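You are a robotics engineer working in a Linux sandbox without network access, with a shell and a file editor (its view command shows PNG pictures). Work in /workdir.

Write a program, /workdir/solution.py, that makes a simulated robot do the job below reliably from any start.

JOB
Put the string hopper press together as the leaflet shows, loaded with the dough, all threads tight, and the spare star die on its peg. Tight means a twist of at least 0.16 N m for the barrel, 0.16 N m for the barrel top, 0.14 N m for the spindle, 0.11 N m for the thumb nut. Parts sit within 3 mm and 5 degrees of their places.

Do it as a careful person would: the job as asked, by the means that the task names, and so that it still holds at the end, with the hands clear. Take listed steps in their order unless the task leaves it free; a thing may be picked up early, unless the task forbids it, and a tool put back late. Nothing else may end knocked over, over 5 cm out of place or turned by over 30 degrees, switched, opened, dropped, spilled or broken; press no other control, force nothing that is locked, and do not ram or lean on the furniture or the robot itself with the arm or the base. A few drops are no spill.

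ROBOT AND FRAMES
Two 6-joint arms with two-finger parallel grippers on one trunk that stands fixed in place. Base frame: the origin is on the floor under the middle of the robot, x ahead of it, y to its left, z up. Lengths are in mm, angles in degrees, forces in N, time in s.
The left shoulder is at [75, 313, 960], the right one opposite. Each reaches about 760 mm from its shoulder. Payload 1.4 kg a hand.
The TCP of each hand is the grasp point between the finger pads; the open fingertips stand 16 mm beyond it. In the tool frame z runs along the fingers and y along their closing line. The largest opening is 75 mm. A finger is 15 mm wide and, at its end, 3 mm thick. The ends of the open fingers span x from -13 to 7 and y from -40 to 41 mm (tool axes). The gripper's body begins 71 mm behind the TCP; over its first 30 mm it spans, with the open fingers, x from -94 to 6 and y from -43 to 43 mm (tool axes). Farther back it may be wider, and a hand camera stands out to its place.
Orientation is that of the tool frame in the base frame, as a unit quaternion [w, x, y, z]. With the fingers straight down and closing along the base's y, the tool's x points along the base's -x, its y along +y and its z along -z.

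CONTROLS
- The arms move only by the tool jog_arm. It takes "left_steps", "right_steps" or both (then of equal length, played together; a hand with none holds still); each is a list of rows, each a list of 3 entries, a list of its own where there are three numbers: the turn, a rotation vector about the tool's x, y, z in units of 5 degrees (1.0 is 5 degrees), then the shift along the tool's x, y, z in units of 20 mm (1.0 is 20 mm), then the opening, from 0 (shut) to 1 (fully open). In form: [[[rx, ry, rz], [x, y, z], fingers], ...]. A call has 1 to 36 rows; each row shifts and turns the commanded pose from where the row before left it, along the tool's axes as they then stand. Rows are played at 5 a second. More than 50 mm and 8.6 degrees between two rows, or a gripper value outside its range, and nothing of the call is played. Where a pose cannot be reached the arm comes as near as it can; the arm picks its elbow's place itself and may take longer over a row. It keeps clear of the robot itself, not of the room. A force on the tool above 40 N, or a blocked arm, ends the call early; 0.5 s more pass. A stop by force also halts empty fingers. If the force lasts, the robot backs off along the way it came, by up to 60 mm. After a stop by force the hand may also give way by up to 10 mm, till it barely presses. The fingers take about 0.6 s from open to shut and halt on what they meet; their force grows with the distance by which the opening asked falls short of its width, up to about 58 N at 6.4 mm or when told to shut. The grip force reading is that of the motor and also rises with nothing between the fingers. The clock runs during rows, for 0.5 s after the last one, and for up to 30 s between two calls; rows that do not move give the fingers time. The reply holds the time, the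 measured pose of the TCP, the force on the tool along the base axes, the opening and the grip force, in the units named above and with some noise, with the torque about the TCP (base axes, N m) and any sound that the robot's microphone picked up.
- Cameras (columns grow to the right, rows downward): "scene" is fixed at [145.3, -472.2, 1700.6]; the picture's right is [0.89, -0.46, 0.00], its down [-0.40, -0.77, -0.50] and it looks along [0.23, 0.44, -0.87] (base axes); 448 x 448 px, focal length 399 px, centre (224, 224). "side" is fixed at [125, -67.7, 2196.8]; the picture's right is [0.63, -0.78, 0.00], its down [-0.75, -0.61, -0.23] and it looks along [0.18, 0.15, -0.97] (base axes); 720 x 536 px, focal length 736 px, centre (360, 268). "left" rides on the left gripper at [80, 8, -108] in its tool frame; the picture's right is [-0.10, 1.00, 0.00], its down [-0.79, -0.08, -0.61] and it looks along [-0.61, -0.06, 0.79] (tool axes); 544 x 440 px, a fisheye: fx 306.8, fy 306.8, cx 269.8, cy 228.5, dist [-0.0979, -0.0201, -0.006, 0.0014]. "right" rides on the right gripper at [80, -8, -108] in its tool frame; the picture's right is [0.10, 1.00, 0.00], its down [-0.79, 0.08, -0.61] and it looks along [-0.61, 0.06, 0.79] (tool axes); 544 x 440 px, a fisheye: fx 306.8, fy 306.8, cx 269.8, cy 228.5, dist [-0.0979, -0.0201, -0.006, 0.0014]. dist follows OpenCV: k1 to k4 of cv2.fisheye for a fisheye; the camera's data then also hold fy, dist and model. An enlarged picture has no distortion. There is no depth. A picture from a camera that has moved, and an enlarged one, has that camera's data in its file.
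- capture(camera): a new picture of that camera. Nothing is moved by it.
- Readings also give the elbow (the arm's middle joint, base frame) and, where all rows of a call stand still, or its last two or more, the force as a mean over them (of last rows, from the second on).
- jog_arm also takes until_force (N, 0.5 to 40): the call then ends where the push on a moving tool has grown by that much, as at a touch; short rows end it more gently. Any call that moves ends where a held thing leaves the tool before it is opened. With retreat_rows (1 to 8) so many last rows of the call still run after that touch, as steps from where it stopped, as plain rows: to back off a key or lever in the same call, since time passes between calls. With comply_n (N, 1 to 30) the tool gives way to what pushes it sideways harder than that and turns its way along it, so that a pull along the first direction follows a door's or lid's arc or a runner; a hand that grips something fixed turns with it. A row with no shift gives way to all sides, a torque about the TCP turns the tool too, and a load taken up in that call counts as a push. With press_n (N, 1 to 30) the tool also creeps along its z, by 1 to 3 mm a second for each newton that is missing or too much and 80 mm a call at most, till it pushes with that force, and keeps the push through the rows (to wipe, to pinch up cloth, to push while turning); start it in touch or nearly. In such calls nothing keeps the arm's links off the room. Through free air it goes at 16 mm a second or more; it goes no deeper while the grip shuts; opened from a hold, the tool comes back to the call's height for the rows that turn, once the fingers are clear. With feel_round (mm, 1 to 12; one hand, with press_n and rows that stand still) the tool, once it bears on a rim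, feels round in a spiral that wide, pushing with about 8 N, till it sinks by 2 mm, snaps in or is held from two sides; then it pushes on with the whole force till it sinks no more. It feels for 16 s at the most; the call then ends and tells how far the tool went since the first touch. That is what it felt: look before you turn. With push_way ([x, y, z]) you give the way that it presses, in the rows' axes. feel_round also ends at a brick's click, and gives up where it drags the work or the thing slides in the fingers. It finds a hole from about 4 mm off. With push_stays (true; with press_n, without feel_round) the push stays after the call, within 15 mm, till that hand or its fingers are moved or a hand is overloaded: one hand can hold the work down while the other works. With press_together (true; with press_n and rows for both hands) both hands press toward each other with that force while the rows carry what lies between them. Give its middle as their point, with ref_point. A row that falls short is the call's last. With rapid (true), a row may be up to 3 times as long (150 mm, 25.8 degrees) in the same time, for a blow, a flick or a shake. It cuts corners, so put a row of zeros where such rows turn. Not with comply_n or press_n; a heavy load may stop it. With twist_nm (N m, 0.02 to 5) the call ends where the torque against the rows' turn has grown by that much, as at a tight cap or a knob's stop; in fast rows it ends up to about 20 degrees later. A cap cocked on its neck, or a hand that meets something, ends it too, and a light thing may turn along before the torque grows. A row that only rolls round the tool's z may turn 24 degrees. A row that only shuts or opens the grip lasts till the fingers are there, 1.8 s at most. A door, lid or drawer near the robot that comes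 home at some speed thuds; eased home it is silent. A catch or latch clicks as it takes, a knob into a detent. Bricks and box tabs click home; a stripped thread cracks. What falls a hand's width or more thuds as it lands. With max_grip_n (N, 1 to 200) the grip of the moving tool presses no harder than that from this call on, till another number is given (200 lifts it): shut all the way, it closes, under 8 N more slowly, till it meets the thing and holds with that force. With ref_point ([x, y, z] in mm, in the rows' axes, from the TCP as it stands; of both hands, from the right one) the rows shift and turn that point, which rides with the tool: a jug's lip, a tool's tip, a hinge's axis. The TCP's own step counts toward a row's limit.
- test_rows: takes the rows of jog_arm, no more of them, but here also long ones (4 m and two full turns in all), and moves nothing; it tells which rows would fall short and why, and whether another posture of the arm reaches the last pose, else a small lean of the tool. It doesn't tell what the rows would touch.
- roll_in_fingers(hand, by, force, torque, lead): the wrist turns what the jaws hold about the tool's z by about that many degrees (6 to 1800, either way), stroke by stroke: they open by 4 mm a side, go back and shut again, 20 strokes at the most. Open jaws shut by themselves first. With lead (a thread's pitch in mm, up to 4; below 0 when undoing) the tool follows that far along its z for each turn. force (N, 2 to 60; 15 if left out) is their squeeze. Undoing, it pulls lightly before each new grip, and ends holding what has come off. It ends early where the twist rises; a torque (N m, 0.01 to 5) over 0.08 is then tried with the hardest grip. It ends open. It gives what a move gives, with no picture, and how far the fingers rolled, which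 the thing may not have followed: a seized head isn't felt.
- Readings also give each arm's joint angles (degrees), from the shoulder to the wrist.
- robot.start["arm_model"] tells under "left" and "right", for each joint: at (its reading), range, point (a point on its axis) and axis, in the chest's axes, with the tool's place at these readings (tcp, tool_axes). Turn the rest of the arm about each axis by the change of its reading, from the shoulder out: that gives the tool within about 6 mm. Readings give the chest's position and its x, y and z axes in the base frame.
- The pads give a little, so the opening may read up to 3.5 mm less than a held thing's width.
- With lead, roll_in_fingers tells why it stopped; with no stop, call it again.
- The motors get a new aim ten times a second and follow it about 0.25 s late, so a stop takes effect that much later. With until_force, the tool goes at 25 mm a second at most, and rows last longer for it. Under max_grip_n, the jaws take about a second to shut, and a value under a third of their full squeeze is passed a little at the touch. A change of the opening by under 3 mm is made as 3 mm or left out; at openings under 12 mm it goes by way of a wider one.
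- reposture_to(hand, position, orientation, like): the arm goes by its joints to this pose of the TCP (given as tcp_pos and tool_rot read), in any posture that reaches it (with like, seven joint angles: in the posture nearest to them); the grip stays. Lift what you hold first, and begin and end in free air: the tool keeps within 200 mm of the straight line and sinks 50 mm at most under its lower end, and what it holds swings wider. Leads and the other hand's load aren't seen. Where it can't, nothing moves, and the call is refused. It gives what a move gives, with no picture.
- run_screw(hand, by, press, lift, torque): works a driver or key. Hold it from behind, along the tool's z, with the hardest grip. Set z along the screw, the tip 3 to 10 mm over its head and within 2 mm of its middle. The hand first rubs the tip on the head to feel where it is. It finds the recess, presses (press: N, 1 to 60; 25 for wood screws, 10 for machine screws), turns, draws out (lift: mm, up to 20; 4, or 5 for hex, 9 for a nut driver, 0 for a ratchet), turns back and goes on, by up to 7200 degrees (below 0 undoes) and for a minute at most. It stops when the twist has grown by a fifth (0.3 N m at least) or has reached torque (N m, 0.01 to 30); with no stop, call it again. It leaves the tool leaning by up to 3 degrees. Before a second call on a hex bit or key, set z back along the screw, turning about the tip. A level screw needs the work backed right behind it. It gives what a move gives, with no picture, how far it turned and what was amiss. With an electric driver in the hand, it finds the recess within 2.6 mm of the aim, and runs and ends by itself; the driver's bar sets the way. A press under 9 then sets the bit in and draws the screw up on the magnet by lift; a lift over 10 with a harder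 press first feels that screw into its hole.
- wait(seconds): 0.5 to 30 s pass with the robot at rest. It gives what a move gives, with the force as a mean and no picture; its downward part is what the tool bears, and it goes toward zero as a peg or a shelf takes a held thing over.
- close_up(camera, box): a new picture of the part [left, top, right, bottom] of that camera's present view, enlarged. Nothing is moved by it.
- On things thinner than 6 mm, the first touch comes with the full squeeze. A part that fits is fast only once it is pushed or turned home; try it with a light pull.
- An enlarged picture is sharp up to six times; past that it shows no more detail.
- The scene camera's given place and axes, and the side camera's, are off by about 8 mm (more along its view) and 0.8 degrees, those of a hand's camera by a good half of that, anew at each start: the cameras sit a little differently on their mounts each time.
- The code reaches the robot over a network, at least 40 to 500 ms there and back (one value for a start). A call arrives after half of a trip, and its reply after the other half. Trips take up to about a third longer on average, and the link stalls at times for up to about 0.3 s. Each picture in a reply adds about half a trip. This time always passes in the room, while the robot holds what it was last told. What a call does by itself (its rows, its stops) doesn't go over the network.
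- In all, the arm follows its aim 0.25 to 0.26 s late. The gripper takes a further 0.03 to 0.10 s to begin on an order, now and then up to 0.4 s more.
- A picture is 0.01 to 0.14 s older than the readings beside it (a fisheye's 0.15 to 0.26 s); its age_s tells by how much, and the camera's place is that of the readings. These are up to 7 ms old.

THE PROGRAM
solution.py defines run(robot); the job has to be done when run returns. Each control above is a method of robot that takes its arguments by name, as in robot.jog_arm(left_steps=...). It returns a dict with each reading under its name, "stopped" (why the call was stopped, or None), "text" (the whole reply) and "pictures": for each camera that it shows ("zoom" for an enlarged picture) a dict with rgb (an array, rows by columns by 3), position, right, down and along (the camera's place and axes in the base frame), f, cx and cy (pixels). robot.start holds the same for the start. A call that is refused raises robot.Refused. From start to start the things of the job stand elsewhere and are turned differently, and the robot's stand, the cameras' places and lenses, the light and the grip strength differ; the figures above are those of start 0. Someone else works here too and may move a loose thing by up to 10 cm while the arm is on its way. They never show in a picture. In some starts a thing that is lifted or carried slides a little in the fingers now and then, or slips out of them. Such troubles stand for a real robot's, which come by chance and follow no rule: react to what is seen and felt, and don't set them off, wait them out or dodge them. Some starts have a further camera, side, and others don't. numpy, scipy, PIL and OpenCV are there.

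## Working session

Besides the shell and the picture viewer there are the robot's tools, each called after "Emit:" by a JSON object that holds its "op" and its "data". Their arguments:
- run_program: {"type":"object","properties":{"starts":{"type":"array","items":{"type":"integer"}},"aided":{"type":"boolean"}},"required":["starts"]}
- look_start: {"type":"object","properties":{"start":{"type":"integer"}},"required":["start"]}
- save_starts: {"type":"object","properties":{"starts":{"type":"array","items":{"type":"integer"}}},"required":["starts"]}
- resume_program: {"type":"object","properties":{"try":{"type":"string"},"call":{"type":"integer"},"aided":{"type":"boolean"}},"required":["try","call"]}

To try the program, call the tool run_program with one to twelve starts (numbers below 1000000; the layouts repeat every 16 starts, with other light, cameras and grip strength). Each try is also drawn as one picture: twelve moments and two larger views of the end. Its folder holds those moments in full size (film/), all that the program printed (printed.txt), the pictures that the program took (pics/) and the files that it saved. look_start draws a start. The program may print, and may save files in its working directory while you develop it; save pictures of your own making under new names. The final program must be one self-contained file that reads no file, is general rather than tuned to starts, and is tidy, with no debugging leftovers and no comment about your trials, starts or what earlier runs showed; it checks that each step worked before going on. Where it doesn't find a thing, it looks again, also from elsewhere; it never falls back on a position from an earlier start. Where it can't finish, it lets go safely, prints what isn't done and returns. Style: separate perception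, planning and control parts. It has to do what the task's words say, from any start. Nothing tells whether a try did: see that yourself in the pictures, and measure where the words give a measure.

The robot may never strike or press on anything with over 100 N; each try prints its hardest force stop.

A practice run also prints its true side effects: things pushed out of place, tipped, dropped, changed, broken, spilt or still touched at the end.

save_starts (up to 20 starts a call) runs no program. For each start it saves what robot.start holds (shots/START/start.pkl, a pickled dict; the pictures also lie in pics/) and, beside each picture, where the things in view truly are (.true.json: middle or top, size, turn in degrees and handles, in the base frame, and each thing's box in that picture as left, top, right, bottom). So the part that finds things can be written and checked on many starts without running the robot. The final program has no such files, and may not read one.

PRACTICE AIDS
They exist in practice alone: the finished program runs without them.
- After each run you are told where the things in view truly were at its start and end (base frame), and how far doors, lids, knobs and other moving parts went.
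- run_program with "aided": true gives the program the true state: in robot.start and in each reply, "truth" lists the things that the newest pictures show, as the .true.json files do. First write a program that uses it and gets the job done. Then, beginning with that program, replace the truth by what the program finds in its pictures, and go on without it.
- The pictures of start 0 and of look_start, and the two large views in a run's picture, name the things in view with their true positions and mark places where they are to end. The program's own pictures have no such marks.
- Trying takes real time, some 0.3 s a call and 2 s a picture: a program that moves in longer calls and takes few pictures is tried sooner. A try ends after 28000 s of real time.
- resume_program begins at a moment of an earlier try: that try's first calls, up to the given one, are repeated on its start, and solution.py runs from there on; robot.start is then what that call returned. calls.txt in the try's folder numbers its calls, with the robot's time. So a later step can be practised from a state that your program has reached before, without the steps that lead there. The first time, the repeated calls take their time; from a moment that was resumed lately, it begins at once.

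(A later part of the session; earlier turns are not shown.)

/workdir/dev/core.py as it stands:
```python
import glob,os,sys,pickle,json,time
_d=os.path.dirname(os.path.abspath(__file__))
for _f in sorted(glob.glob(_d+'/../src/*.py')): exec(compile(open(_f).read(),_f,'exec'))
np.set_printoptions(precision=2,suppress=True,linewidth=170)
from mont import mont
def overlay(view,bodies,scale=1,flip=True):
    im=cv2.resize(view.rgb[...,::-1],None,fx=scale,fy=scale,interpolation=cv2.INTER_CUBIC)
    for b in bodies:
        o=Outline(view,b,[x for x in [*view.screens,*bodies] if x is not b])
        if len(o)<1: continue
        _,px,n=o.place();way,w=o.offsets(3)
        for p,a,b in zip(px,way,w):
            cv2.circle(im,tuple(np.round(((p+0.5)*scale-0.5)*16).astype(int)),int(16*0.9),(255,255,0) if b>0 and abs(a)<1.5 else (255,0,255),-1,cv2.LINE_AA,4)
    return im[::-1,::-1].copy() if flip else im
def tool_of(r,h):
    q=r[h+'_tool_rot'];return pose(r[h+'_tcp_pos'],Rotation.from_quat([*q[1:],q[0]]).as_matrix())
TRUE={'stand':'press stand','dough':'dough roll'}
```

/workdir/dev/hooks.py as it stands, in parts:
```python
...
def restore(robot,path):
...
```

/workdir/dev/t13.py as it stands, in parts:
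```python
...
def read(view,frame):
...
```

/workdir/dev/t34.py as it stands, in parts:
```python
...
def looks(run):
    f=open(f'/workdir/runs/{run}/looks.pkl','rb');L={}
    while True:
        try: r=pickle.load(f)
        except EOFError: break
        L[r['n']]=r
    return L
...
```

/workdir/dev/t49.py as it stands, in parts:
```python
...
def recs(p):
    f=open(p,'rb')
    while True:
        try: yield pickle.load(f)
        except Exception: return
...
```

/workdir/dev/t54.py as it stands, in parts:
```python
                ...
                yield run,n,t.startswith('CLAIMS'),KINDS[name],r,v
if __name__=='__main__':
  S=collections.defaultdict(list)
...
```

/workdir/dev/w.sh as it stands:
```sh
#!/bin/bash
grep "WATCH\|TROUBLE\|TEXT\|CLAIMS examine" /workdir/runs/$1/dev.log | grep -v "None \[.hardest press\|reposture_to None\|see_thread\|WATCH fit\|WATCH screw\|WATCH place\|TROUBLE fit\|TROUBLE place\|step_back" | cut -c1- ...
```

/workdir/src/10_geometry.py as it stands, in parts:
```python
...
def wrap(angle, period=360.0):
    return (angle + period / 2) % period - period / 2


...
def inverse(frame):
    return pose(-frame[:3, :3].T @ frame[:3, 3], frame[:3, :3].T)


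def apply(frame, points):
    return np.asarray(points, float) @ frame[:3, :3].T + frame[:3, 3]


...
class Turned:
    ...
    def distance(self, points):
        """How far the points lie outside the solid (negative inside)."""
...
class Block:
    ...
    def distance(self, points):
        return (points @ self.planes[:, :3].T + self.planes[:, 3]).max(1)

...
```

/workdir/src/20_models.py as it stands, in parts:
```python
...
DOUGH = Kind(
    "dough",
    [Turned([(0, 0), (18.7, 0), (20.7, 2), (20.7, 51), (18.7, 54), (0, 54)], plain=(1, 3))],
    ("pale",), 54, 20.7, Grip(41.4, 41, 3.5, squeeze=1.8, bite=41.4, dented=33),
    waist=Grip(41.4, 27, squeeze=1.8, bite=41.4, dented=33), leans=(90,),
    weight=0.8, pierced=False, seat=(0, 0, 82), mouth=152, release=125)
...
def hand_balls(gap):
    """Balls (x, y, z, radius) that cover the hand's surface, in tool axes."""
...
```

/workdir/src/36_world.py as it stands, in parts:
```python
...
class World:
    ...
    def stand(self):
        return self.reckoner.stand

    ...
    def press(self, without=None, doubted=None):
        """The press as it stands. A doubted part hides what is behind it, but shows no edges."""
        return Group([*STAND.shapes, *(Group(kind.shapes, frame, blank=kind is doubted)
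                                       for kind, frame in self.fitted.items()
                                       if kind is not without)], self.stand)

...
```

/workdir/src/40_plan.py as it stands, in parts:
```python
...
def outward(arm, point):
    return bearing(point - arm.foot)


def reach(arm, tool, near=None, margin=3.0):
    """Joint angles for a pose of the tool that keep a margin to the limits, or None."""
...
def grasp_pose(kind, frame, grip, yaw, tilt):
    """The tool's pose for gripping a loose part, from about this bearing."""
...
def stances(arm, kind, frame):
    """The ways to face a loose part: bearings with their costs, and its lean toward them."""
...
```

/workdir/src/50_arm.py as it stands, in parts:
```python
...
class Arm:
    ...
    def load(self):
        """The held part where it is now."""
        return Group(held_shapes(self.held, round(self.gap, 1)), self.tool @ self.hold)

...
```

```bash
cd /workdir; cat src/50_arm.py; cat dev/hooks.py; cat dev/res.sh; cat dev/full.py
```

```text
# ======================================================================
# Control: one arm with its hand and camera
# ======================================================================

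ROW_SHIFT, ROW_TURN, MOST_ROWS = 48.0, 8.4, 36
# The joints trail their orders: by their friction (degrees), and by their load (N m a degree).
FRICTION = np.array([0.3, 0.75, 0.6, 0.45, 0.4, 0.38])
STIFFNESS = np.array([1.4, 1.4, 1.4, 0.175, 0.175, 0.175])
SHOULDER, WRIST = 1, [3, 4]
JOINT_PACE = 6.0        # degrees a row that a joint can keep up with
WARNINGS = ("out of reach", "leant on something")
JOINT_NOISE, TOOL_NOISE = 0.04, np.array([0.07, 0.07, 0.07, 0.06, 0.06, 0.06])


def tool_reading(reply, side):
    w, x, y, z = reply[f"{side}_tool_rot"]
    return pose(reply[f"{side}_tcp_pos"], Rotation.from_quat((x, y, z, w)).as_matrix())


def check(stopped):
    if stopped:
        raise Trouble(f"a move was stopped: {stopped}")


class Arm:
    """Drives an arm by joint angles as they read, and knows where that puts its hand."""

    def __init__(self, robot, side, reckoner):
        self.robot, self.side, self.reckoner = robot, side, reckoner
        self.chain = reckoner.chains[side]
        self.lens = robot.start["pictures"][side]
        self.mount = inverse(tool_reading(robot.start, side)) @ camera_pose(self.lens)
        self.given_eye = self.mount[:3, 3]
        self.joints = self.read_joints(robot.start)
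        self.order = self.joints.copy()
        self.gap = self.asked_gap = min(robot.start[f"{side}_finger_gap"], FULL_GAP)
        self.play, self.twist = np.zeros(6), 0.0
        self.bias = np.zeros(6)                 # the lead that the joints need near this posture
        self.held = self.grip = None            # the part in the hand, and how it is gripped
        self.first_hold = self.hold = None      # its pose in tool axes, as taken and as last seen
        self.source = None                      # the place, bearing and tilt for setting it down
        self.taken_at = None                    # the tool's pose as the fingers closed on it
        self.mishaps = 0                        # how often it has failed to go in since

    # Where the hand is

    def read_joints(self, reply):
        """The joint angles, made finer by the reading of the tool's pose."""
        joints = np.array(reply[f"{self.side}_joint angles"], float)[self.chain.used]
        tool, rates, _ = self.chain.forward(joints)
        miss = difference(tool_reading(reply, self.side), tool)
        spread = rates @ rates.T + np.diag(TOOL_NOISE / JOINT_NOISE) ** 2
        return joints + rates.T @ np.linalg.solve(spread, miss)

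    def forward(self, joints):
        return self.reckoner.forward(self.side, joints, self.play)

    @property
    def tool(self):
        return self.forward(self.joints)[0]

    @property
    def foot(self):
        return self.chain.points[0]

    def load(self):
        """The held part where it is now."""
        return Group(held_shapes(self.held, round(self.gap, 1)), self.tool @ self.hold)

    def lead(self, joints, force=(0, 0, 0)):
        """How far the orders must lead the joints to bear the held part and to exert a force."""
        levers = np.degrees(self.chain.forward(joints)[1][:3]) / 1000
        weight = self.held.weight if self.held else 0.0
        return (force + UP * weight) @ levers / STIFFNESS + self.bias

    @property
    def ease(self):
        """The orders under which the joints stay where they are, with no strain."""
        return self.joints + self.lead(self.joints)

    def ways_since(self, joints):
        """Which way each joint has moved from these angles, if it has."""
        return np.sign(self.joints - joints) * (np.abs(self.joints - joints) > 0.2)

    def learn_bias(self, ways):
        """Learns from how far the joints, having gone these ways, rest short of their orders."""
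        surplus = self.order - self.ease - 0.85 * FRICTION * np.sign(ways)
        self.bias = np.clip(self.bias + 0.25 * surplus * np.abs(ways), -1.2, 1.2)

    # Its camera

    def place_view(self, view):
        view.pose = self.tool @ self.mount
        view.screens = [Group(hand_shapes(self.gap), self.tool)]
        if self.held:
            view.screens.append(self.load())
        return view

    def frame(self, points):
        """The box in the camera's picture that takes in these points, if enlarging it pays."""
        lens = View(self.lens, self.tool @ self.mount)
        size = (lens.width, lens.height)
        pixels = np.clip(lens.project(points), 0, size)
        half = max(np.ptp(pixels, axis=0).max() / 2, 45)
        middle = (pixels.min(0) + pixels.max(0)) / 2
        if half < 150 and norm(middle - lens.centre) + half < 270:
            return [int(c) for c in np.clip([middle - half, middle + half], 0, size).ravel()]
        return None

    def look(self, points=None):
        """The camera's whole picture, or an enlarged one of these points, with the arm at rest."""
        for _ in range(3):
            corners = None if points is None else self.frame(points)
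            if corners:
                view = View(self.robot.close_up(camera=self.side, box=corners)["pictures"]["zoom"])
            else:
                view = View(self.robot.capture(camera=self.side)["pictures"][self.side])
            if norm(apply(self.chain.forward(self.joints)[0], self.given_eye) - view.eye) < 2.5:
                break
            before = self.joints
            self.note(self.robot.wait(seconds=0.5))
            if np.abs(self.joints - before).max() < 0.1:
                break
        return self.place_view(view)

    # Its motions

    def rows_between(self, last, order):
        """The rows from one joint order to the next, each after the order that it ends at."""
        step = inverse(self.chain.forward(last)[0]) @ self.chain.forward(order)[0]
        turn, shift = rotation_vector(step), step[:3, 3]
        if norm(shift) > ROW_SHIFT or norm(turn) > ROW_TURN:
            middle = (last + order) / 2
            return self.rows_between(last, middle) + self.rows_between(middle, order)
        return [(order, [(turn / 5).tolist(), (shift / 20).tolist(), self.asked_gap / FULL_GAP])]

    def send(self, orders, rest=2, **options):
        """Plays joint orders, a row each, and then rests. Returns why it was stopped, if so."""
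        orders = np.clip([*orders, *[orders[-1]] * rest], self.chain.low + 3, self.chain.high - 3)
        rows = [row for last, order in zip([self.order, *orders], orders)
                for row in self.rows_between(last, order)]
        while rows:
            batch, rows = rows[:MOST_ROWS], rows[MOST_ROWS:]
            steps = {f"{self.side}_steps": [row for _, row in batch]}
            reply = self.robot.jog_arm(**steps, **options)
            self.order = batch[-1][0]
            self.note(reply)
            if reply["stopped"]:
                self.order = self.joints.copy()
            stopped = reply["stopped"] or next((w for w in WARNINGS if w in reply["text"]), None)
            if stopped:
                self.renew_order()
                return stopped
        return None

    def renew_order(self):
        """Sets the robot's aim to where the arm is.

        Rows only change the aim, so it is known less well after a stop or after many of them.
        """
        order = self.ease
        tool = self.chain.forward(order)[0]
        x, y, z, w = Rotation.from_matrix(tool[:3, :3]).as_quat()
        like = np.zeros(7)
        like[self.chain.used] = order
        with suppress(self.robot.Refused):
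            reply = self.robot.reposture_to(hand=self.side, position=tool[:3, 3].tolist(),
                                            orientation=[w, x, y, z], like=like.tolist())
            self.order = order
            self.note(reply)

    def note(self, reply):
        before, self.joints = self.joints, self.read_joints(reply)
        self.gap = reply[f"{self.side}_finger_gap"]
        self.twist = reply[f"{self.side}_moment"][2]
        moved = self.joints - before
        pull = np.tanh((self.order - self.ease) / 0.15)
        self.play += (pull - self.play) * ramp(np.abs(moved), 0.1, 0.4)
        self.bias *= np.exp(-np.abs(moved).max() / 40)
        self.reckoner.note_motion(self.side, np.abs(moved).max())

    def follow(self, path, speed=35.0, turning=7.0):
        """Goes through these joint angles, leading the joints by what friction holds back.

        speed and turning are the most for one row.
        """
        path = np.array([self.joints, *path])
        tools = [self.chain.forward(joints)[0] for joints in path]
        steps = np.array([difference(b, a) for a, b in zip(tools, tools[1:])])
        lengths = np.max([np.linalg.norm(steps[:, :3], axis=1) / speed,
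                          np.linalg.norm(steps[:, 3:], axis=1) / turning,
                          np.abs(np.diff(path, axis=0)).max(1) / JOINT_PACE], 0) + 1e-6
        ends = np.r_[0, np.cumsum(lengths)]
        count = int(ends[-1]) + 3
        pace = np.minimum(np.minimum(np.arange(count) + 1, count - np.arange(count)), 3)
        marks = np.cumsum(pace) / pace.sum() * ends[-1]
        legs = np.diff(path, axis=0)[np.clip(np.searchsorted(ends, marks) - 1, 0, len(steps) - 1)]
        ways = np.tanh(legs / 0.4)
        stations = np.array([np.interp(marks, ends, column) for column in path.T]).T
        leads = np.array([self.lead(joints) for joints in stations])
        check(self.send(stations + leads + FRICTION * ways))
        self.learn_bias(ways[-1])

    def pull(self, path, force):
        """Drags what is gripped through these joint angles; force is a first guess of the drag.

        Ends early if the thing begins to creep out of the fingers.
        """
        strain = self.lead(self.joints, force) + FRICTION * np.tanh((path[0] - self.joints) / 0.4)
        widest = self.gap
        for joints in path:
            stopped = self.send(np.linspace(self.order, joints + strain, 3)[1:], rest=1)
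            widest = max(widest, self.gap)
            if stopped or self.gap < widest - 0.9:
                break
            strain = strain + 0.6 * (joints - self.joints)
        self.send(np.linspace(self.order, self.ease, 4)[1:])

    def relax(self):
        """Takes the strain off the joints, so that they stay where they are."""
        if self.gap > self.asked_gap + 2:
            self.send([self.ease], rest=0)
        else:
            self.renew_order()

    def miss(self, goal, tip):
        """The twist that brings a point of the hand (tool axes) to where a goal pose puts it."""
        tool = self.tool
        return carry_twist(tool[:3, 3], apply(tool, tip)) @ difference(goal, tool)

    def rates(self, tip):
        """The twist of a point of the hand (tool axes) for a degree of each joint."""
        tool, rates = self.forward(self.joints)[:2]
        return carry_twist(tool[:3, 3], apply(tool, tip)) @ rates

    def correction(self, goal, tip, across, height, lean):
        """The change of as few joints as will bring a point of the hand near enough to its goal."""
        miss, rates, change = self.miss(goal, tip), self.rates(tip), np.zeros(6)
        if norm(miss[:2]) > 5 + across or abs(miss[2]) > 4 + height or norm(miss[3:]) > lean:
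            change = np.linalg.solve(rates, miss)
        elif abs(miss[2]) > height:
            change[[SHOULDER, *WRIST]] = np.linalg.solve(rates[:3, [SHOULDER, *WRIST]], miss[:3])
        elif norm(miss[:2]) > across:
            change[WRIST] = np.linalg.solve(rates[:2, WRIST], miss[:2])
        return change / max(np.abs(change).max() / JOINT_PACE, 1)

    def settle(self, goal, tip, across=0.5, height=1.5, lean=1.5, rounds=12):
        """Brings a point of the hand to its goal in small steps.

        A joint that sticks is led further each time.
        """
        extra, last = np.zeros(6), np.ones(6)
        for count in range(rounds + 1):
            change = self.correction(goal, tip, across, height, lean)
            if count == rounds or not change.any():
                break
            way = np.sign(change) * (np.abs(change) > 0.15 * min(across, 1))
            extra, before = extra * (way == last), self.joints
            order = self.ease + change * np.abs(way) + way * (0.7 * FRICTION + extra)
            check(self.send([np.where((way == 0) & (last == 0), self.order, order)], rest=1))
            self.learn_bias(self.ways_since(before))
            stuck = np.abs(self.joints - before) < 0.5 * np.abs(change)
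            extra, last = (extra + np.maximum(0.3 * FRICTION, 0.15)) * stuck, way
        if count:
            before = self.joints
            self.relax()
            self.learn_bias(self.ways_since(before))

    def sinking(self, tip):
        """How a point of the hand moves for a millimetre's descent by the shoulder alone, and
        the degrees which that takes."""
        way = self.rates(tip)[:3, SHOULDER]
        return way / -way[2], 1 / -way[2]

    def sink(self, depth):
        """Lowers the hand by the shoulder alone: the other joints stick, so it stays in line."""
        turn = depth * self.sinking(FINGERTIP)[1]
        first, last = self.ease, self.ease
        last[SHOULDER] += turn + np.sign(turn) * FRICTION[SHOULDER]
        return self.send(np.linspace(first, last, 2 + int(norm(last - first) / 0.25)))

    def swing(self, tools, push=0.0, **options):
        """Goes through poses that lie a row apart, bearing down with a force."""
        path = [self.joints]
        for tool in tools:
            path.append(reach(self, tool, path[-1], margin=0.5))
            if path[-1] is None:
                raise Trouble("a pose is out of reach")
        ways = np.tanh(np.diff(path[1:], axis=0) / 0.4)
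        return self.send([joints + self.lead(joints, -UP * push) + FRICTION * way
                          for joints, way in zip(path[2:], ways)], **options)

    def set_gap(self, gap, squeeze=None):
        """Moves the fingers. They close slowly under a light squeeze, so the rows last longer."""
        self.asked_gap = float(np.clip(gap, 0, FULL_GAP))
        limit = {"max_grip_n": squeeze} if squeeze else {}
        self.send([self.order], 13 if squeeze and squeeze < 8 else 2, **limit)

    def close(self, grip):
        """Closes the fingers on a part. Tells if they feel it."""
        self.grip = grip
        self.set_gap(grip.width - grip.bite, grip.squeeze)
        return self.feels()

    def take_hold(self, kind, frame):
        """Notes that the fingers have closed on a part at this pose, which centres it."""
        frame = inverse(self.tool) @ frame
        axis = unit(frame[:3, 2] * (1, 0, 1))
        hold = pose(frame[:3, 3], np.c_[np.cross((0, 1, 0), axis), (0, 1, 0), axis])
        hold[1, 3] = 0
        self.held, self.hold, self.first_hold = kind, hold, hold
        self.taken_at, self.mishaps = self.tool, 0

    def feels(self):
        return self.asked_gap + 3.5 < self.gap < self.grip.width + 2.5


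# ---------------- dev hooks (never part of the final program)
import pickle,time,os,traceback,json
RAW=open('raw.log','w',buffering=1)
np.set_printoptions(precision=2,suppress=True,linewidth=170)
LOG=open('dev.log','w',buffering=1);CALLS=[0];PIC=[0];T0=time.time();LAST={};SAVE_RAW=False
def log(*a): print('[%d]'%CALLS[0],*a,file=LOG)
def say(*a): log(*a);print(*a)
class Counting:
    def __init__(s,robot): s._r=robot;s.start=robot.start;s.Refused=robot.Refused
    def __getattr__(s,n):
        f=getattr(s._r,n)
        def g(**k):
            r=f(**k);CALLS[0]+=1;LAST[n]=r
            for t in r.get('truth',[]) if isinstance(r.get('truth'),list) else []: LAST['T'+t['name']]=t
            extra=[l for l in r['text'].split('\n') if not l.startswith(('clock','left_','right_','chest','left joints','right joints','truth'))]
            if n not in('capture','close_up') and (r.get('stopped') or extra): log('TEXT',n,r.get('stopped'),extra)
            return r
        return g
def overlay(view,bodies):
    im=view.rgb[...,::-1].copy()
    for b in bodies:
        o=Outline(view,b,[x for x in [*view.screens,*bodies] if x is not b])
        if len(o)<1: continue
        _,px,n=o.place();way,w=o.offsets(3)
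        for p,a,b in zip(px,way,w):
            cv2.circle(im,tuple(np.round(p*16).astype(int)),12,(255,255,0) if b>0 and abs(a)<1.5 else (255,0,255),-1,cv2.LINE_AA,4)
    return im[::-1,::-1].copy()
_fit=fit_edges
def fit_edges(view,expected,spread,obstacles=(),slide=0.0,reach=8.0,start=None):
    r=_fit(view,expected,spread,obstacles,slide,reach,start)
    import sys
    who=sys._getframe(1).f_code.co_name
    if who=='fit': who=sys._getframe(2).f_code.co_name
    if who!='search':
        if not hasattr(view,'n'): view.n=CALLS[0];view.drawn=[]
        view.drawn=[d for d in view.drawn if d[0]!=who]+[(who,Group(expected.shapes,r.pose))]
        sc=view.screens;view.screens=sc[:1];im=overlay(view,[d[1] for d in view.drawn]);view.screens=sc
        cv2.imwrite('v%04d.jpg'%view.n,im.astype(np.uint8),[1,92])
        log('fit',who,'sup %.2f'%r.support,'d',difference(r.pose,expected.pose),'sd',np.diag(r.covariance)**.5)
    return r
_note=Arm.note
def note(s,reply):
    j0=s.joints;_note(s,reply);import sys
    f=sys._getframe(2);who=f.f_code.co_name+'<'+f.f_back.f_code.co_name
    if sys._getframe(1).f_code.co_name=='look':
        who='LOOK'
    log(s.side[0],who,'t%.0f'%reply['clock'],'tip',apply(s.tool,FINGERTIP).round(1),'lag',s.order-s.ease,'mv',s.joints-j0,'b',s.bias.round(1),'gap',s.gap,reply[s.side+'_grip_force'],'f',np.array(reply.get(s.side+'_mean force',reply[s.side+'_contact_force'])).round(1),'m',reply[s.side+'_moment'])
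    RAW.write(json.dumps([CALLS[0],s.side,who,reply[s.side+'_joint angles'],reply[s.side+'_tcp_pos'],reply[s.side+'_tool_rot'],s.order.round(3).tolist(),s.joints.round(3).tolist()])+'\n')
Arm.note=note
KINDS={k.name:k for k in (STAND,*PARTS)}
ARMKEYS=('grip','first_hold','mount','joints','order','gap','asked_gap','play','hold','lens','source','taken_at','mishaps','bias')
def dump(job,name):
    w=job.world;r=w.reckoner
    d=dict(calls=CALLS[0],homes={k.name:v for k,v in w.homes.items()},sightings=[(x.kind.name,x.pose,x.score) for x in w.sightings],trust={k.name:v for k,v in w.trust.items()},working=job.working.side,middle=job.middle,berth=job.berth,parked=[a.side for a in job.parked],rk=(r.errors,r.covariance,r.stand),fitted={k.name:v for k,v in w.fitted.items()},loose={k.name:v for k,v in w.loose.items()},bare=w.bare,
      arms={h:({k:(a.grip and vars(a.grip)) if k=='grip' else getattr(a,k) for k in ARMKEYS},a.held and a.held.name) for h,a in job.arms.items()},start={k:v for k,v in job.robot.start.items() if k!='truth'})
    pickle.dump(d,open(name+'.pkl','wb'));log('CHECKPOINT',name,CALLS[0],'real %.0fs'%(time.time()-T0))
def restore(robot,path):
    d=pickle.load(open(path,'rb'));robot=Counting(robot);robot.start=d['start'];job=Job(robot);w=job.world;r=w.reckoner;CALLS[0]=d['calls']
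    r.errors,r.covariance,r.stand=d['rk'];w.fitted={KINDS[k]:v for k,v in d['fitted'].items()};w.loose={KINDS[k]:v for k,v in d['loose'].items()};w.bare=d['bare']
    w.trust={k:d.get('trust',{}).get(k.name,.6) for k in PARTS}
    w.sightings=[Sighting(KINDS[k],p,c) for k,p,c in d.get('sightings',())]
    job.working=job.arms[d.get('working','right')];job.middle=d.get('middle',0);job.berth=d.get('berth',r.stand[:3,3]);job.parked={job.arms[s] for s in d.get('parked',())}
    for h,(a,held) in d['arms'].items():
        for k,v in a.items():
            if k in ARMKEYS: setattr(job.arms[h],k,v)
        job.arms[h].held=held and KINDS[held];job.arms[h].grip=Grip(**{k:v for k,v in a['grip'].items() if k!='denting'}) if a.get('grip') else held and KINDS[held].grip
    w.homes={KINDS[k]:v for k,v in d.get('homes',{}).items()}
    return job
TRUE={'stand':'press stand','dough':'dough roll'}
def true(kind):
    t=LAST.get('T'+TRUE.get(kind.name,kind.name));return t and (t['centre'],t['foot_top_z'],t['yaw'],t['tilt'])
def guarded(f):
    def run(robot):
        try: f(robot)
        except Exception: say(*[f"{f.name}:{f.lineno}" for f in traceback.extract_tb(__import__("sys").exc_info()[2])],traceback.format_exc().splitlines()[-1][:200])
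    return run
def rel(kind):
    t=true(kind);s=true(STAND)
    if not t or not s: return 'no truth'
    ring=np.array(s[0][:2])+25*heading(s[2])[:2];seat=ring+kind.seat[0]*heading(s[2])[:2]
    return 'off %s z %d yaw %d tilt %d stand %s %d'%((np.array(t[0][:2])-seat).round(),t[1][0]-720,wrap(t[2]-s[2]),t[3],ring.round(),s[2])
_look=Arm.look;_place=Arm.place_view;JOB=[];RECS=open('looks.pkl','wb')
def record(s,v):
    if not JOB: return
    w=JOB[0].world
    pickle.dump(dict(n=CALLS[0],side=s.side,f=v.f,centre=v.centre,position=list(v.read),pose=v.pose,tool=s.tool,gap=s.gap,held=s.held and s.held.name,hold=s.hold,stand=w.stand,
      fitted={k.name:x for k,x in w.fitted.items()},loose={k.name:x for k,x in w.loose.items()},truth={k[1:]:t for k,t in LAST.items() if k[0]=='T'}),RECS);RECS.flush()
_vinit=View.__init__
def vinit(s,picture,frame=None): _vinit(s,picture,frame);s.read=picture['position']
View.__init__=vinit
def place(s,v): _place(s,v);record(s,v);return v
Arm.place_view=place
_jinit=Job.__init__
def jinit(s,robot): _jinit(s,robot);JOB[:]=[s]
Job.__init__=jinit
def watch(name):
    f=getattr(Job,name)
    def g(s,*a,**k):
        kind=next((x for x in a if isinstance(x,Kind)),None) or next((x.held for x in a if isinstance(x,Arm)),None)
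        try: r=f(s,*a,**k)
        except Trouble as t:
            log('TROUBLE',name,kind and kind.name,t,kind and true(kind));raise
        log('WATCH',name,kind and kind.name,'est z %.1f'%s.world.fitted[kind][2,3] if kind in s.world.fitted else '',kind and rel(kind),r if isinstance(r,(bool,float)) else '')
        if name in('fit','prepare','draw_stand_near','take','place'): dump(s,'cp%04d_%s_%s'%(CALLS[0],name,kind.name.split()[-1] if kind else ''))
        return r
    setattr(Job,name,g)
for _n in ('prepare','draw_stand_near','locate','take','bring','put_in','start_thread','place','confirm','see_thread','tighten','screw_home','fit','step_back','put_back','drag_stand','learn_arm','nudge_die','fetch_stand_back'): watch(_n)
_fp=World.find_parts
def fp(s,v,u=None):
    _fp(s,v,u);log('CLAIMS',*['%s %.2f(%d)'%(k.name,s.trust[k],norm(f[:2,3]-true(k)[0][:2]) if true(k) else -1) for k,f in s.loose.items()])
World.find_parts=fp
_ex=World.examine
def ex(s,v,k,u=None):
    _ex(s,v,k,u);f=s.loose.get(k)
    log('CLAIMS examine',k.name,f is not None and '%.2f lean %d bearing %d at %s'%(s.trust[k],norm(lean_of(f)),bearing(f[:3,2]),footing(k,f).round()),true(k))
    if f is not None: cv2.imwrite('v%04d.jpg'%CALLS[0],overlay(v,[Group(k.shapes,f)]))
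World.examine=ex
_run=run
_pt=plan_taking
def plan_taking(w,arms,kind):
    g=_pt(w,arms,kind)
    if g is None: log('WATCH plan_taking none',kind.name)
    elif g.release:
        f=w.loose[kind];l=lean_toward(f,g.yaw);place,fy,ft=g.release
        log('WATCH plan_taking',kind.name,g.arm.side,'along',g.grip.along,'lean %d grasp %d %d'%(l,wrap(g.yaw-outward(g.arm,f[:3,3])),g.tilt),'release',place.round(),round(wrap(fy-outward(g.arm,place))),ft)
    return g
def topple(job,kind,turn=85,drop=3,side=1,place=None):
    """dev only: lays a part over, or (turn=0) sets it on the tray floor"""
    w=job.world;f=w.loose[kind];arm=job.arms[TRAYS[kind]]
    t0=45 if turn else 10
    c,yaw=rate_grasp(w,arm,kind,kind.grip,rate_yaws(arm,f[:3,3]),t0)
    while yaw is None: t0+=5 if not turn else -5;c,yaw=rate_grasp(w,arm,kind,kind.grip,rate_yaws(arm,f[:3,3]),t0)
    job.take(kind,Grasp(arm,kind.grip,yaw,t0))
    w.loose[kind]=pose(turn=(0,90,0)) if kind.waist else np.eye(4)
    opts=release_options(w,arm,kind) if place is None else None;del w.loose[kind]
    if place is None:
        c,(p,y,t)=min(opts,key=lambda o:0.3*o[0]+abs(t0-turn-o[1][2])+5*(np.sign(wrap(o[1][1]-outward(arm,o[1][0])))!=side))
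    else: p,y,t=np.array([*place,w.table+4]),outward(arm,np.array([*place,0])),t0-turn
    arm.source=(p+UP*drop,y,t);job.put_back(arm);job.park(arm);arm.look()
    log('WATCH toppled',kind.name,t0,t,p.round(),true(kind))
#!/bin/bash
# usage: dev/res.sh runs/X/cpNNNN_....pkl [last part word]  -> solution.py goes on from that checkpoint
cat > /workdir/dev/res_driver.py <<P
@guarded
def run(robot):
    job=restore(robot,'/workdir/$1');last='$2'
    todo=[k for k in PARTS if k not in job.world.fitted]
    if '_place_' in '$1': todo=[list(job.world.fitted)[-1]]+todo
    try:
        if '_prepare_' in '$1': job.draw_stand_near()
        for k in todo:
            job.world.tried.clear();job.persist('to fit the '+k.name,job.fit,k)
            if last and k.name.endswith(last): break
    except (Trouble,robot.Refused) as t: say('Stopped',t)
    job.withdraw();say('calls',CALLS[0])
P
/workdir/dev/build.sh dev/res_driver.py
@guarded
def run(robot):
    _run(Counting(robot));say('calls',CALLS[0],'real %.0fs'%(time.time()-T0))
```

```bash
cd /workdir; ls runs/105_start240 | head -30 | tr '\n' ' '; echo; cat runs/105_start240/printed.txt | cut -c1-160 | head -40; dev/w.sh 105_start240 200 | sed -n '/take dough/,$p' | head -50; cat dev/t83.py; cat dev/looks.py | head -40
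```

```text
calls.txt cp0049_prepare_.pkl cp0072_draw_stand_near_.pkl cp0081_take_die.pkl cp0096_place_die.pkl cp0097_fit_die.pkl cp0108_take_die.pkl cp0119_place_die.pkl cp0120_fit_die.pkl cp0132_take_barrel.pkl cp0166_place_barrel.pkl cp0289_fit_barrel.pkl cp0309_take_dough.pkl dev.log film film.png looks.pkl pics printed.txt raw.log solution.py v0000.jpg v0005.jpg v0006.jpg v0007.jpg v0010.jpg v0013.jpg v0016.jpg v0021.jpg v0022.jpg 
Attempt 1 to fit the dough failed: the dough is not as it was.
Attempt 2 to fit the dough failed: a move was stopped: stopped in row 20 (left hand): the held thing left the tool; the commanded pose is now the measured one.
Attempt 3 to fit the dough failed: the dough is not in its seat.
Attempt 4 to fit the dough failed: the dough is out of reach where it seems to be.
Attempt 5 to fit the dough failed: the fingers did not close on the dough.
Attempt 6 to fit the dough failed: the fingers did not close on the dough.
Attempt 7 to fit the dough failed: the fingers did not close on the dough.
Attempt 8 to fit the dough failed: the fingers did not close on the dough.
Attempt 9 to fit the dough failed: the fingers did not close on the dough.
Attempt 10 to fit the dough failed: the fingers did not close on the dough.
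Attempt 11 to fit the dough failed: the fingers did not close on the dough.
Attempt 12 to fit the dough failed: the fingers did not close on the dough.
Attempt 13 to fit the dough failed: the fingers did not close on the dough.
Attempt 14 to fit the dough failed: the fingers did not close on the dough.
Stopped: it was not possible to fit the dough. Not done: dough, piston, barrel top, spindle, cross handle, thumb nut
calls 610 real 1769s
[293] TROUBLE take dough the dough is not as it was ([499.0, 474.0, 751.0], [724.0, 778.0], -96.0, 0)
[300] CLAIMS examine dough 0.94 lean 0 bearing 0 at [487. 485. 717.] ([499.0, 474.0, 751.0], [724.0, 778.0], -96.0, 0)
[300] WATCH locate dough  off [122. 398.] z 4 yaw 92 tilt 0 stand [377.  76.] 172 
[309] WATCH take dough  off [121. 399.] z 17 yaw 92 tilt 1 stand [377.  76.] 172 
[311] TEXT jog_arm stopped in row 20 (left hand): the held thing left the tool; the commanded pose is now the measured one ['heard: thud', 'stopped in row 20 (left hand): the held thing left the tool;
[312] TROUBLE bring dough a move was stopped: stopped in row 20 (left hand): the held thing left the tool; the commanded pose is now the measured one ([434.0, 104.0, 752.0], [728.0, 776.0], -50.0, 90)
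[322] TROUBLE confirm dough the dough is not in its seat ([434.0, 104.0, 752.0], [728.0, 776.0], -50.0, 90)
[334] WATCH locate dough  off [57. 28.] z 8 yaw 138 tilt 90 stand [377.  76.] 172 
[334] WATCH plan_taking none dough
[358] CLAIMS examine dough 0.74 lean 89 bearing 41 at [427. 116. 722.] ([434.0, 104.0, 752.0], [728.0, 776.0], -50.0, 90)
[358] WATCH locate dough  off [57. 28.] z 8 yaw 138 tilt 90 stand [377.  76.] 172 
[358] WATCH plan_taking dough left along 0.0 lean 89 grasp 72 -30 release [485. 484. 718.] -75 45
[393] TROUBLE take dough the fingers did not close on the dough ([433.0, 107.0, 752.0], [728.0, 776.0], -50.0, 90)
[396] WATCH plan_taking dough left along 0.0 lean 89 grasp 72 -35 release [485. 484. 718.] -75 45
[409] TROUBLE take dough the fingers did not close on the dough ([433.0, 106.0, 752.0], [728.0, 776.0], -49.0, 90)
[412] WATCH plan_taking dough left along 0.0 lean 89 grasp 73 -35 release [485. 484. 718.] -75 45
[429] TROUBLE take dough the fingers did not close on the dough ([433.0, 107.0, 752.0], [728.0, 776.0], -47.0, 90)
[432] WATCH plan_taking dough left along 0.0 lean 89 grasp 74 -35 release [485. 484. 718.] -75 45
[443] TROUBLE take dough the fingers did not close on the dough ([433.0, 107.0, 752.0], [728.0, 776.0], -46.0, 90)
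[446] WATCH plan_taking dough left along 0.0 lean 89 grasp 76 -40 release [485. 484. 718.] -75 45
[462] TROUBLE take dough the fingers did not close on the dough ([433.0, 108.0, 752.0], [728.0, 776.0], -44.0, 90)
[465] WATCH plan_taking dough left along 0.0 lean 89 grasp 78 -40 release [485. 484. 718.] -75 45
[480] TROUBLE take dough the fingers did not close on the dough ([433.0, 108.0, 752.0], [728.0, 776.0], -42.0, 90)
[483] WATCH plan_taking dough left along 0.0 lean 90 grasp 79 -40 release [485. 484. 718.] -75 45
[499] TROUBLE take dough the fingers did not close on the dough ([432.0, 108.0, 752.0], [728.0, 776.0], -41.0, 90)
[502] WATCH plan_taking dough left along 0.0 lean 90 grasp 78 -40 release [485. 484. 718.] -75 45
[530] TROUBLE take dough the fingers did not close on the dough ([432.0, 108.0, 752.0], [728.0, 776.0], -43.0, 90)
[533] WATCH plan_taking dough left along 0.0 lean 90 grasp 78 -40 release [485. 484. 718.] -75 45
[570] TROUBLE take dough the fingers did not close on the dough ([432.0, 107.0, 752.0], [728.0, 776.0], -48.0, 90)
[573] WATCH plan_taking dough left along 0.0 lean 90 grasp 74 -35 release [485. 484. 718.] -75 45
[605] TROUBLE take dough the fingers did not close on the dough ([431.0, 108.0, 752.0], [728.0, 776.0], -46.0, 90)
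[608] WATCH put_back None  None 
[610] WATCH put_back None  None 
[610] WATCH put_back None  None 
import sys,os,glob
os.makedirs('/tmp/t52',exist_ok=True);os.chdir('/tmp/t52')
exec(''.join(open(f).read() for f in sorted(glob.glob('/workdir/src/*.py')))+open('/workdir/dev/hooks.py').read())
class R: start=None;Refused=KeyError
new=rate_seating
for run in sorted(glob.glob('/workdir/runs/101_*')+glob.glob('/workdir/runs/092_*'))[int(sys.argv[1])::2]:
    out=[]
    for cp in sorted(glob.glob(run+'/cp*_fit_*.pkl')+glob.glob(run+'/cp*_draw_*.pkl')):
        job=restore(R(),cp);w=job.world;todo=[k for k in PARTS if k not in w.fitted]
        if not todo or todo[0] not in w.loose: continue
        k=todo[0];gs=[]
        for rate_seating in (lambda *a:plan_seating(*a)[0],new):
            g=plan_grasp(w,job.arms.values(),k);gs.append(g and (g.arm.side[0],g.tilt))
        if gs[0]!=gs[1]: out.append('%s %s>%s'%(k.name.split()[-1],*[g and '%s%d'%g for g in gs]))
    print(run[-12:],*out,sep='; ',flush=True)
from core import *
from scipy.spatial import cKDTree
KINDS={k.name:k for k in (STAND,*PARTS)}
def looks(run,first=False):
    run=sorted(glob.glob('/workdir/runs/%s*'%run))[0];f=open(run+'/looks.pkl','rb');R={}
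    while True:
        try: r=pickle.load(f)
        except EOFError: break
        if not(first and r['n'] in R): R[r['n']]=r
    J=[(p,json.load(open(p))) for p in sorted(glob.glob(run+'/pics/*.json')) if 'true' not in p]
    for r in R.values():
        for p,j in J:
            if np.allclose(j['position'],r['position'],atol=.01) and abs(j['f']-r['f'])<.01 and abs(j['cx']-.5-r['centre'][0])<.01: r['file']=p
    return R
def view_of(r):
    j=json.load(open(r['file']));j['rgb']=cv2.imread(r['file'][:-4]+'png')[...,::-1].copy()
    v=View(j,r['pose'].copy());v.screens=[Group(hand_shapes(r['gap']),r['tool'])];return v
def press_of(r,skip=()):
    return Group([*STAND.shapes,*[Group(KINDS[k].shapes,x) for k,x in r['fitted'].items() if k not in skip]],r['stand'])
def shapefit(make,params,free,items,reaches=(6,4,3,2,2,2),sig=1.5):
    """items: [view, pose, spread(6), obstacles]; make(params,i)->shapes"""
    p0=dict(params);n=len(free);priors=[it[1].copy() for it in items]
    for reach in reaches:
        N=n+6*len(items);H=np.zeros((N,N));g=np.zeros(N);sup=[]
        for i,k in enumerate(free):H[i,i]+=sig**-2;g[i]+=(p0[k]-params[k])/sig**2
        for vi,(v,P,spread,obst) in enumerate(items):
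            body=Group(make(params,vi),P);o=Outline(v,body,[*v.screens,*obst]);sup.append(o.support(1.2))
            pts,px,nr=o.place();way,w=o.offsets(reach)
            grad=np.stack([((v.project(pts+0.05*a)-px)*nr).sum(1) for a in np.eye(3)],1)/0.05
            J=np.zeros((len(pts),N));s=slice(n+6*vi,n+6*vi+6);J[:,s]=np.c_[grad,np.radians(np.cross(pts-body.position,grad))]
            step=max(5/v.scale(body.position),0.5)
            for i,k in enumerate(free):
                Q=dict(params);Q[k]+=1e-4;B=Group(make(Q,vi),P).edges(v.eye,step)[0];d,j=cKDTree(B).query(pts)
                J[:,i]=((B[j]-pts)/1e-4*(d<1e-2)[:,None]*grad).sum(1)
            wt=w/(1+(3*way/reach)**2)**2/1.2**2
            H+=J.T@(J*wt[:,None]);g+=J.T@(way*wt)
            W=np.diag(1/np.square(np.array(spread,float)));H[s,s]+=W;g[s]+=W@difference(priors[vi],P)
        d=np.linalg.solve(H,g);C=np.linalg.inv(H)
        for i,k in enumerate(free):params[k]+=d[i]
        for vi,it in enumerate(items):it[1]=nudged(it[1],d[n+6*vi:n+6*vi+6])
```

```bash
cd /workdir; cat src/32_search.py; sed -n 305,345p runs/105_start240/calls.txt | cut -c1-150
```

```text
# ======================================================================
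# Perception: searching a picture for a part
# ======================================================================

WORK_AREA = ((120.0, 800.0), (-560.0, 640.0))       # what the arms can reach of the table
CLOSE = 1.6     # pixels for a millimetre, from which a part's edges alone tell what it is
SURE = 0.5      # the score over which a sighting needs no other to bear it out


def in_work_area(point):
    return all(low < value < high for value, (low, high) in zip(point, WORK_AREA))


def waiting(kind, frame):
    """The part as it waits to be taken."""
    holder = () if has_fallen(frame) else kind.holder
    return Group([*kind.shapes, Group(holder, blank=True)], frame)


def match_colour(view, kind, body, reach=0):
    """Slides the part's silhouette by up to reach pixels to where its colour fills it and ends.

    Returns a score of at most 1, and the shift.
    """
    patch = () if has_fallen(body.pose) else kind.patch
    shape = view.silhouette(Group(patch or kind.shapes, body.pose))
    left, top, width, height = cv2.boundingRect(shape)
    rim = max(2, int(0.12 * np.sqrt(shape.sum())))
    if not 12 < shape.sum() < 0.5 * shape.size:
        return 0.0, np.zeros(2)
    pad = rim + reach

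    def window(image, margin):
        image = cv2.copyMakeBorder(image, pad, pad, pad, pad, cv2.BORDER_CONSTANT, value=0)
        return image[top + pad - margin:top + pad + height + margin,
                     left + pad - margin:left + pad + width + margin].astype(np.float32)

    inner = window(shape, rim)
    brush = cv2.getStructuringElement(cv2.MORPH_ELLIPSE, (2 * rim + 1, 2 * rim + 1))
    outer = cv2.dilate(inner, brush) - inner
    seen = window(1 - view.blind, pad)
    colour = window(view.colour(*kind.colours), pad) * seen
    filled, spilt = (cv2.matchTemplate(colour, mask, cv2.TM_CCORR) / np.maximum(
        cv2.matchTemplate(seen, mask, cv2.TM_CCORR), 0.75 * mask.sum()) for mask in (inner, outer))
    _, score, _, place = cv2.minMaxLoc(filled - spilt)
    return score, np.array(place, float) - reach


def colour_candidates(view, kind, table, lean=0):
    """Poses at which patches of the part's colour could be the part, the likeliest first."""
    mask = (view.colour(kind.colours[0]) * (1 - view.blind) > 0.5).astype(np.uint8)
    mask = cv2.morphologyEx(mask, cv2.MORPH_CLOSE, np.ones((3, 3)))
    _, _, stats, middles = cv2.connectedComponentsWithStats(mask)
    lying, found = pose(turn=(0, lean, 0)), []
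    share = 0.2 if kind.name == STAND.name else 0.5 if lean else 0.7
    core = apply(lying, UP * kind.height * share)       # where the patch's middle lies on it
    level = table + core[2] + (TRAY_FLOOR - footing(kind, lying)[2] if lean else kind.rest)
    period = 360 if lean % 180 else kind.period
    for (_, _, width, height, area), middle in zip(stats[1:], middles[1:]):
        spot = view.on_level(middle, level)[0]
        size = view.scale(spot) * kind.radius
        largest = 3 * size + 60 * view.scale(spot)
        if not in_work_area(spot) or not 0.1 * size < np.sqrt(area) < largest:
            continue
        tried = []
        for yaw in np.arange(0, period, 12) if period > 90 else [0]:
            place = spot
            for reach in (int(max(width / 2, height / 2, size)), 3, 0):
                frame = upright(*place, yaw) @ shifted(lying, -core)
                if reach:
                    score, shift = match_colour(view, kind, Group([], frame), reach)
                    place = view.on_level(view.project(place) + shift, level)[0]
                if score < 0.2:
                    break
            tried.append((score, frame))
        found += sorted(tried, key=lambda item: -item[0])[:3]
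    return [frame for score, frame in sorted(found, key=lambda item: -item[0]) if score > 0.25]


def rate_sighting(view, kind, frame):
    """How well edges and colour bear out that the part is at this pose, from 0 to 1."""
    body = waiting(kind, frame)
    colour = match_colour(view, kind, body, 1)[0]
    if view.scale(body.position) > CLOSE:
        return Outline(view, body, view.screens).support() * ramp(colour, 0, 0.5)
    score = Outline(view, body, view.screens).support(1.2) * colour
    if kind.pierced is not None and not has_fallen(frame):
        middle, beside = (view.sample(view.project(apply(frame, points))).mean(1) for points in (
            [UP * kind.height], [UP * kind.height + 0.6 * kind.grip.width / 2 * heading(angle)
                                 for angle in range(0, 360, 45)]))
        dark = ramp(np.median(beside) - middle[0], 10, 30)
        score *= 0.5 + 0.5 * (dark if kind.pierced else 1 - dark)
    return max(score, 0)


def search(view, kind, table, upset=False):
    """Poses at which a loose part may be, each after its score. If upset, it may lie anyhow."""
    found, rocking = [], 8 if upset else 0.5
    for lean in (0, *kind.leans) if upset else (0,):
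        spread = (15, 15, 5, rocking, rocking, 10 if lean or kind.period > 90 else 0.01)
        frames = colour_candidates(view, kind, table, lean)[:4]
        if lean % 180:      # its colour hardly tells which way round a lying part is
            frames += [turned(frame, UP * 180, footing(kind, frame)) for frame in frames[:2]]
        for frame in frames:
            reach = 20 if view.scale(frame[:3, 3]) > CLOSE else 5
            frame = fit_edges(view, waiting(kind, frame), spread, reach=reach).pose
            found.append((rate_sighting(view, kind, frame) * (0.92 if lean else 1), frame))
    return found


def search_stand(view, kind, table):
    """The score and the pose of the likeliest stand, with the camera's pose known only roughly.

    Its plate is first laid on the outline of the red patch, and then tried both ways round.
    """
    spread, patch, best = (25, 25, 22, 3.5, 3.5, 10), view.stencil(*kind.colours), (0.0, None)
    half_turn = turned(np.eye(4), UP * 180, np.array([PLATE[0], 0, 0]))
    for frame in colour_candidates(view, kind, table)[:6]:
        plate = Group([kind.shapes[0], Group(kind.shapes[1:], blank=True)], frame)
        for flip in (np.eye(4), half_turn):
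            plate.pose = frame = frame @ flip
            for _ in range(2):
                frame = fit_edges(patch, plate, spread, reach=20, start=frame).pose
            seen = fit_edges(view, waiting(kind, plate.pose), spread, reach=10, start=frame).pose
            best = max(best, (rate_sighting(view, kind, seen), seen), key=lambda item: item[0])
            if best[0] > 0.65:
                return best
    return best


@dataclass(eq=False)
class Sighting:
    """A place where a part seems to be."""

    kind: Kind
    pose: np.ndarray
    score: float = 1.0

    @property
    def middle(self):
        return apply(self.pose, UP * self.kind.height / 2)

    def repeats(self, other):
        return self.kind is other.kind and norm(self.middle - other.middle) < 20

    def covers(self, point):
        return waiting(self.kind, self.pose).distance([point])[0] < 5

    def excludes(self, other):
        """Whether the two cannot both be right."""
        room = max(25, 0.75 * (min(self.kind.radius, 31) + min(other.kind.radius, 31)))
        return (self.kind is other.kind or norm((self.middle - other.middle)[:2]) < room
                or self.covers(other.middle) or other.covers(self.middle))


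def best_reading(sightings):
    """The sightings that go together and are the surest as a whole."""
    if not sightings:
        return []
    one = np.eye(len(sightings))
    rivals = [one[i] + one[j] for i, a in enumerate(sightings) for j, b in enumerate(sightings[:i])
              if a.excludes(b)]
    chosen = milp([-sighting.score ** 3 for sighting in sightings], integrality=1,
                  constraints=LinearConstraint([*one, *rivals], ub=1)).x
    return [sighting for sighting, share in zip(sightings, chosen) if share > 0.5]
305 542.9 s reposture_to
306 545.1 s jog_arm
307 545.3 s close_up
308 550.6 s jog_arm
309 552.6 s jog_arm
310 553.6 s jog_arm
311 560.2 s jog_arm
312 561.1 s reposture_to
313 562.1 s reposture_to
314 563.6 s jog_arm
315 565.8 s jog_arm
316 566.0 s close_up
317 567.4 s reposture_to
318 570.2 s jog_arm
319 570.4 s close_up
320 571.8 s reposture_to
321 575.7 s jog_arm
322 576.0 s close_up
323 577.3 s reposture_to
324 578.8 s jog_arm
325 580.9 s jog_arm
326 581.9 s reposture_to
327 586.0 s jog_arm
328 586.2 s capture
329 589.0 s reposture_to
330 591.4 s jog_arm
331 591.7 s capture
332 595.8 s reposture_to
333 598.6 s jog_arm
334 598.8 s capture
335 616.4 s reposture_to
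336 617.8 s jog_arm
337 619.5 s jog_arm
338 620.4 s reposture_to
339 622.8 s jog_arm
340 623.0 s capture
341 625.8 s reposture_to
342 628.0 s jog_arm
343 628.2 s capture
344 631.9 s reposture_to
345 634.7 s jog_arm
```

```bash
cd /workdir; cp -r src dev/old/src_0835; cat > dev/t84.py <<'P'
import sys,os,glob
os.makedirs('/tmp/t52',exist_ok=True);os.chdir('/tmp/t52')
exec(''.join(open(f).read() for f in sorted(glob.glob('/workdir/src/*.py')))+open('/workdir/dev/hooks.py').read())
class R: start=None;Refused=KeyError
run='/workdir/runs/105_start240'
job=restore(R(),run+'/cp0309_take_dough.pkl');w=job.world
f=open(run+'/looks.pkl','rb');recs=[]
while True:
    try: recs.append(pickle.load(f))
    except EOFError: break
r=[r for r in recs if 385<r['n']<393][-1]
frame=inverse(r['stand'])@r['loose']['dough'];print(r['n'],frame.round(2))
w.loose[DOUGH]=w.stand@frame
for a in job.arms.values(): a.held=None
if __name__=='__main__':
  for arm in job.arms.values():
    for yaws,lean in stances(arm,DOUGH,w.loose[DOUGH]):
      yaw=yaws[0][1];print(arm.side,'yaw %d lean %d'%(wrap(yaw-outward(arm,w.loose[DOUGH][:3,3])),lean))
      for h in (8,14,20,27,34,40,46):
        g=replace(DOUGH.waist,height=h);out=[]
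        for tilt in range(-60,70,15):
            tool=grasp_pose(DOUGH,w.loose[DOUGH],g,yaw,tilt);j=reach(arm,tool,margin=6)
            if j is None: out.append('     -    ');continue
            def cl(gap):
                b=hand_balls(gap);return (w.press().distance(apply(tool,b[:,:3]))-b[:,3]).min()
            out.append('%3d/%3d/%2d'%(cl(65),cl(50),cl(40)))
        print('%2d'%h,*out,sep=' |')
P
python3 dev/t84.py
```

```text
392 [[ -0.     0.75  -0.66 -34.96]
 [ -0.    -0.66  -0.75 -16.28]
 [ -1.    -0.     0.    31.41]
 [  0.     0.     0.     1.  ]]
left yaw 72 lean 89
 8 |     -     |     -     |  0/ -2/-2 |  0/ -2/-2 | -5/ -5/-5 |-17/-17/-17 |-25/-25/-25 |-38/-38/-38 |-23/-23/-23
14 |     -     |     -     |  0/ -1/-1 |  0/ -2/-1 |-10/-10/-10 |-16/-16/-16 |-25/-25/-25 |-38/-38/-38 |-23/-23/-23
20 |     -     |     -     |  0/ -2/-1 |  0/ -2/-1 |-14/-14/-14 |-19/-19/-19 |-25/-25/-25 |-38/-38/-38 |-29/-29/-29
27 |     -     |     -     |  0/ -2/ 0 |  0/ -2/ 0 |-17/-17/-17 |-20/-20/-20 |-23/-23/-23 |-36/-36/-36 |-35/-35/-35
34 |     -     |     -     |  0/  2/ 3 |  0/  1/ 1 |-16/-16/-16 |-20/-20/-20 |-20/-20/-20 |-36/-36/-36 |-41/-41/-41
40 |     -     |     -     |  0/  4/ 8 |  0/  0/ 0 |-16/-16/-16 |-18/-18/-18 |-16/-16/-16 |-37/-37/-37 |-46/-46/-46
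46 |     -     |     -     |  3/  6/ 9 |  1/  1/ 1 |-16/-16/-16 |-18/-18/-18 |-21/-21/-21 |-38/-38/-38 |-48/-48/-48
left yaw -107 lean -89
 8 |-26/-26/-26 |-22/-22/-22 |-20/-20/-20 |-35/-35/-35 |-28/-28/-28 |     -     |     -     |     -     |     -    
14 |-26/-26/-26 |-20/-20/-20 |-21/-21/-21 |-40/-40/-40 |-28/-28/-28 |     -     |     -     |     -     |     -    
20 |-26/-26/-26 |-20/-20/-20 |-22/-22/-22 |-44/-44/-44 |-29/-29/-29 |     -     |     -     |     -     |     -    
27 |-26/-26/-26 |-23/-23/-23 |-26/-26/-26 |-45/-45/-45 |-29/-29/-29 |     -     |     -     |     -     |     -    
34 |-26/-26/-26 |-23/-23/-23 |-32/-32/-32 |-43/-43/-43 |-29/-29/-29 |     -     |     -     |     -     |     -    
40 |-26/-26/-26 |-23/-23/-23 |-38/-38/-38 |-41/-41/-41 |-27/-27/-27 |     -     |     -     |     -     |     -    
46 |-28/-28/-28 |-23/-23/-23 |-43/-43/-43 |-40/-40/-40 |-24/-24/-24 |     -     |     -     |     -     |     -    
right yaw -7 lean 89
 8 |     -     |     -     |     -     |     -     |     -     |-17/-17/-17 |-25/-25/-25 |-38/-38/-38 |-23/-23/-23
14 |     -     |     -     |     -     |     -     |     -     |-16/-16/-16 |-25/-25/-25 |-38/-38/-38 |-23/-23/-23
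20 |     -     |     -     |     -     |     -     |     -     |-19/-19/-19 |-25/-25/-25 |-38/-38/-38 |-29/-29/-29
27 |     -     |     -     |     -     |     -     |     -     |     -     |-23/-23/-23 |-36/-36/-36 |-35/-35/-35
34 |     -     |     -     |     -     |     -     |     -     |     -     |-20/-20/-20 |-36/-36/-36 |-41/-41/-41
40 |     -     |     -     |     -     |     -     |     -     |     -     |-16/-16/-16 |-37/-37/-37 |-46/-46/-46
46 |     -     |     -     |     -     |     -     |     -     |     -     |-21/-21/-21 |-38/-38/-38 |-48/-48/-48
right yaw 172 lean -89
 8 |     -     |     -     |     -     |     -     |     -     |     -     |     -     |     -     |     -    
14 |     -     |     -     |     -     |     -     |     -     |     -     |     -     |     -     |     -    
20 |     -     |     -     |     -     |     -     |     -     |     -     |     -     |     -     |     -    
27 |     -     |     -     |     -     |     -     |     -     |     -     |     -     |     -     |     -    
34 |     -     |     -     |     -     |     -     |     -     |     -     |     -     |     -     |     -    
40 |     -     |     -     |     -     |     -     |     -     |     -     |     -     |     -     |     -    
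46 |     -     |     -     |     -     |     -     |     -     |     -     |     -     |     -     |     -    
```

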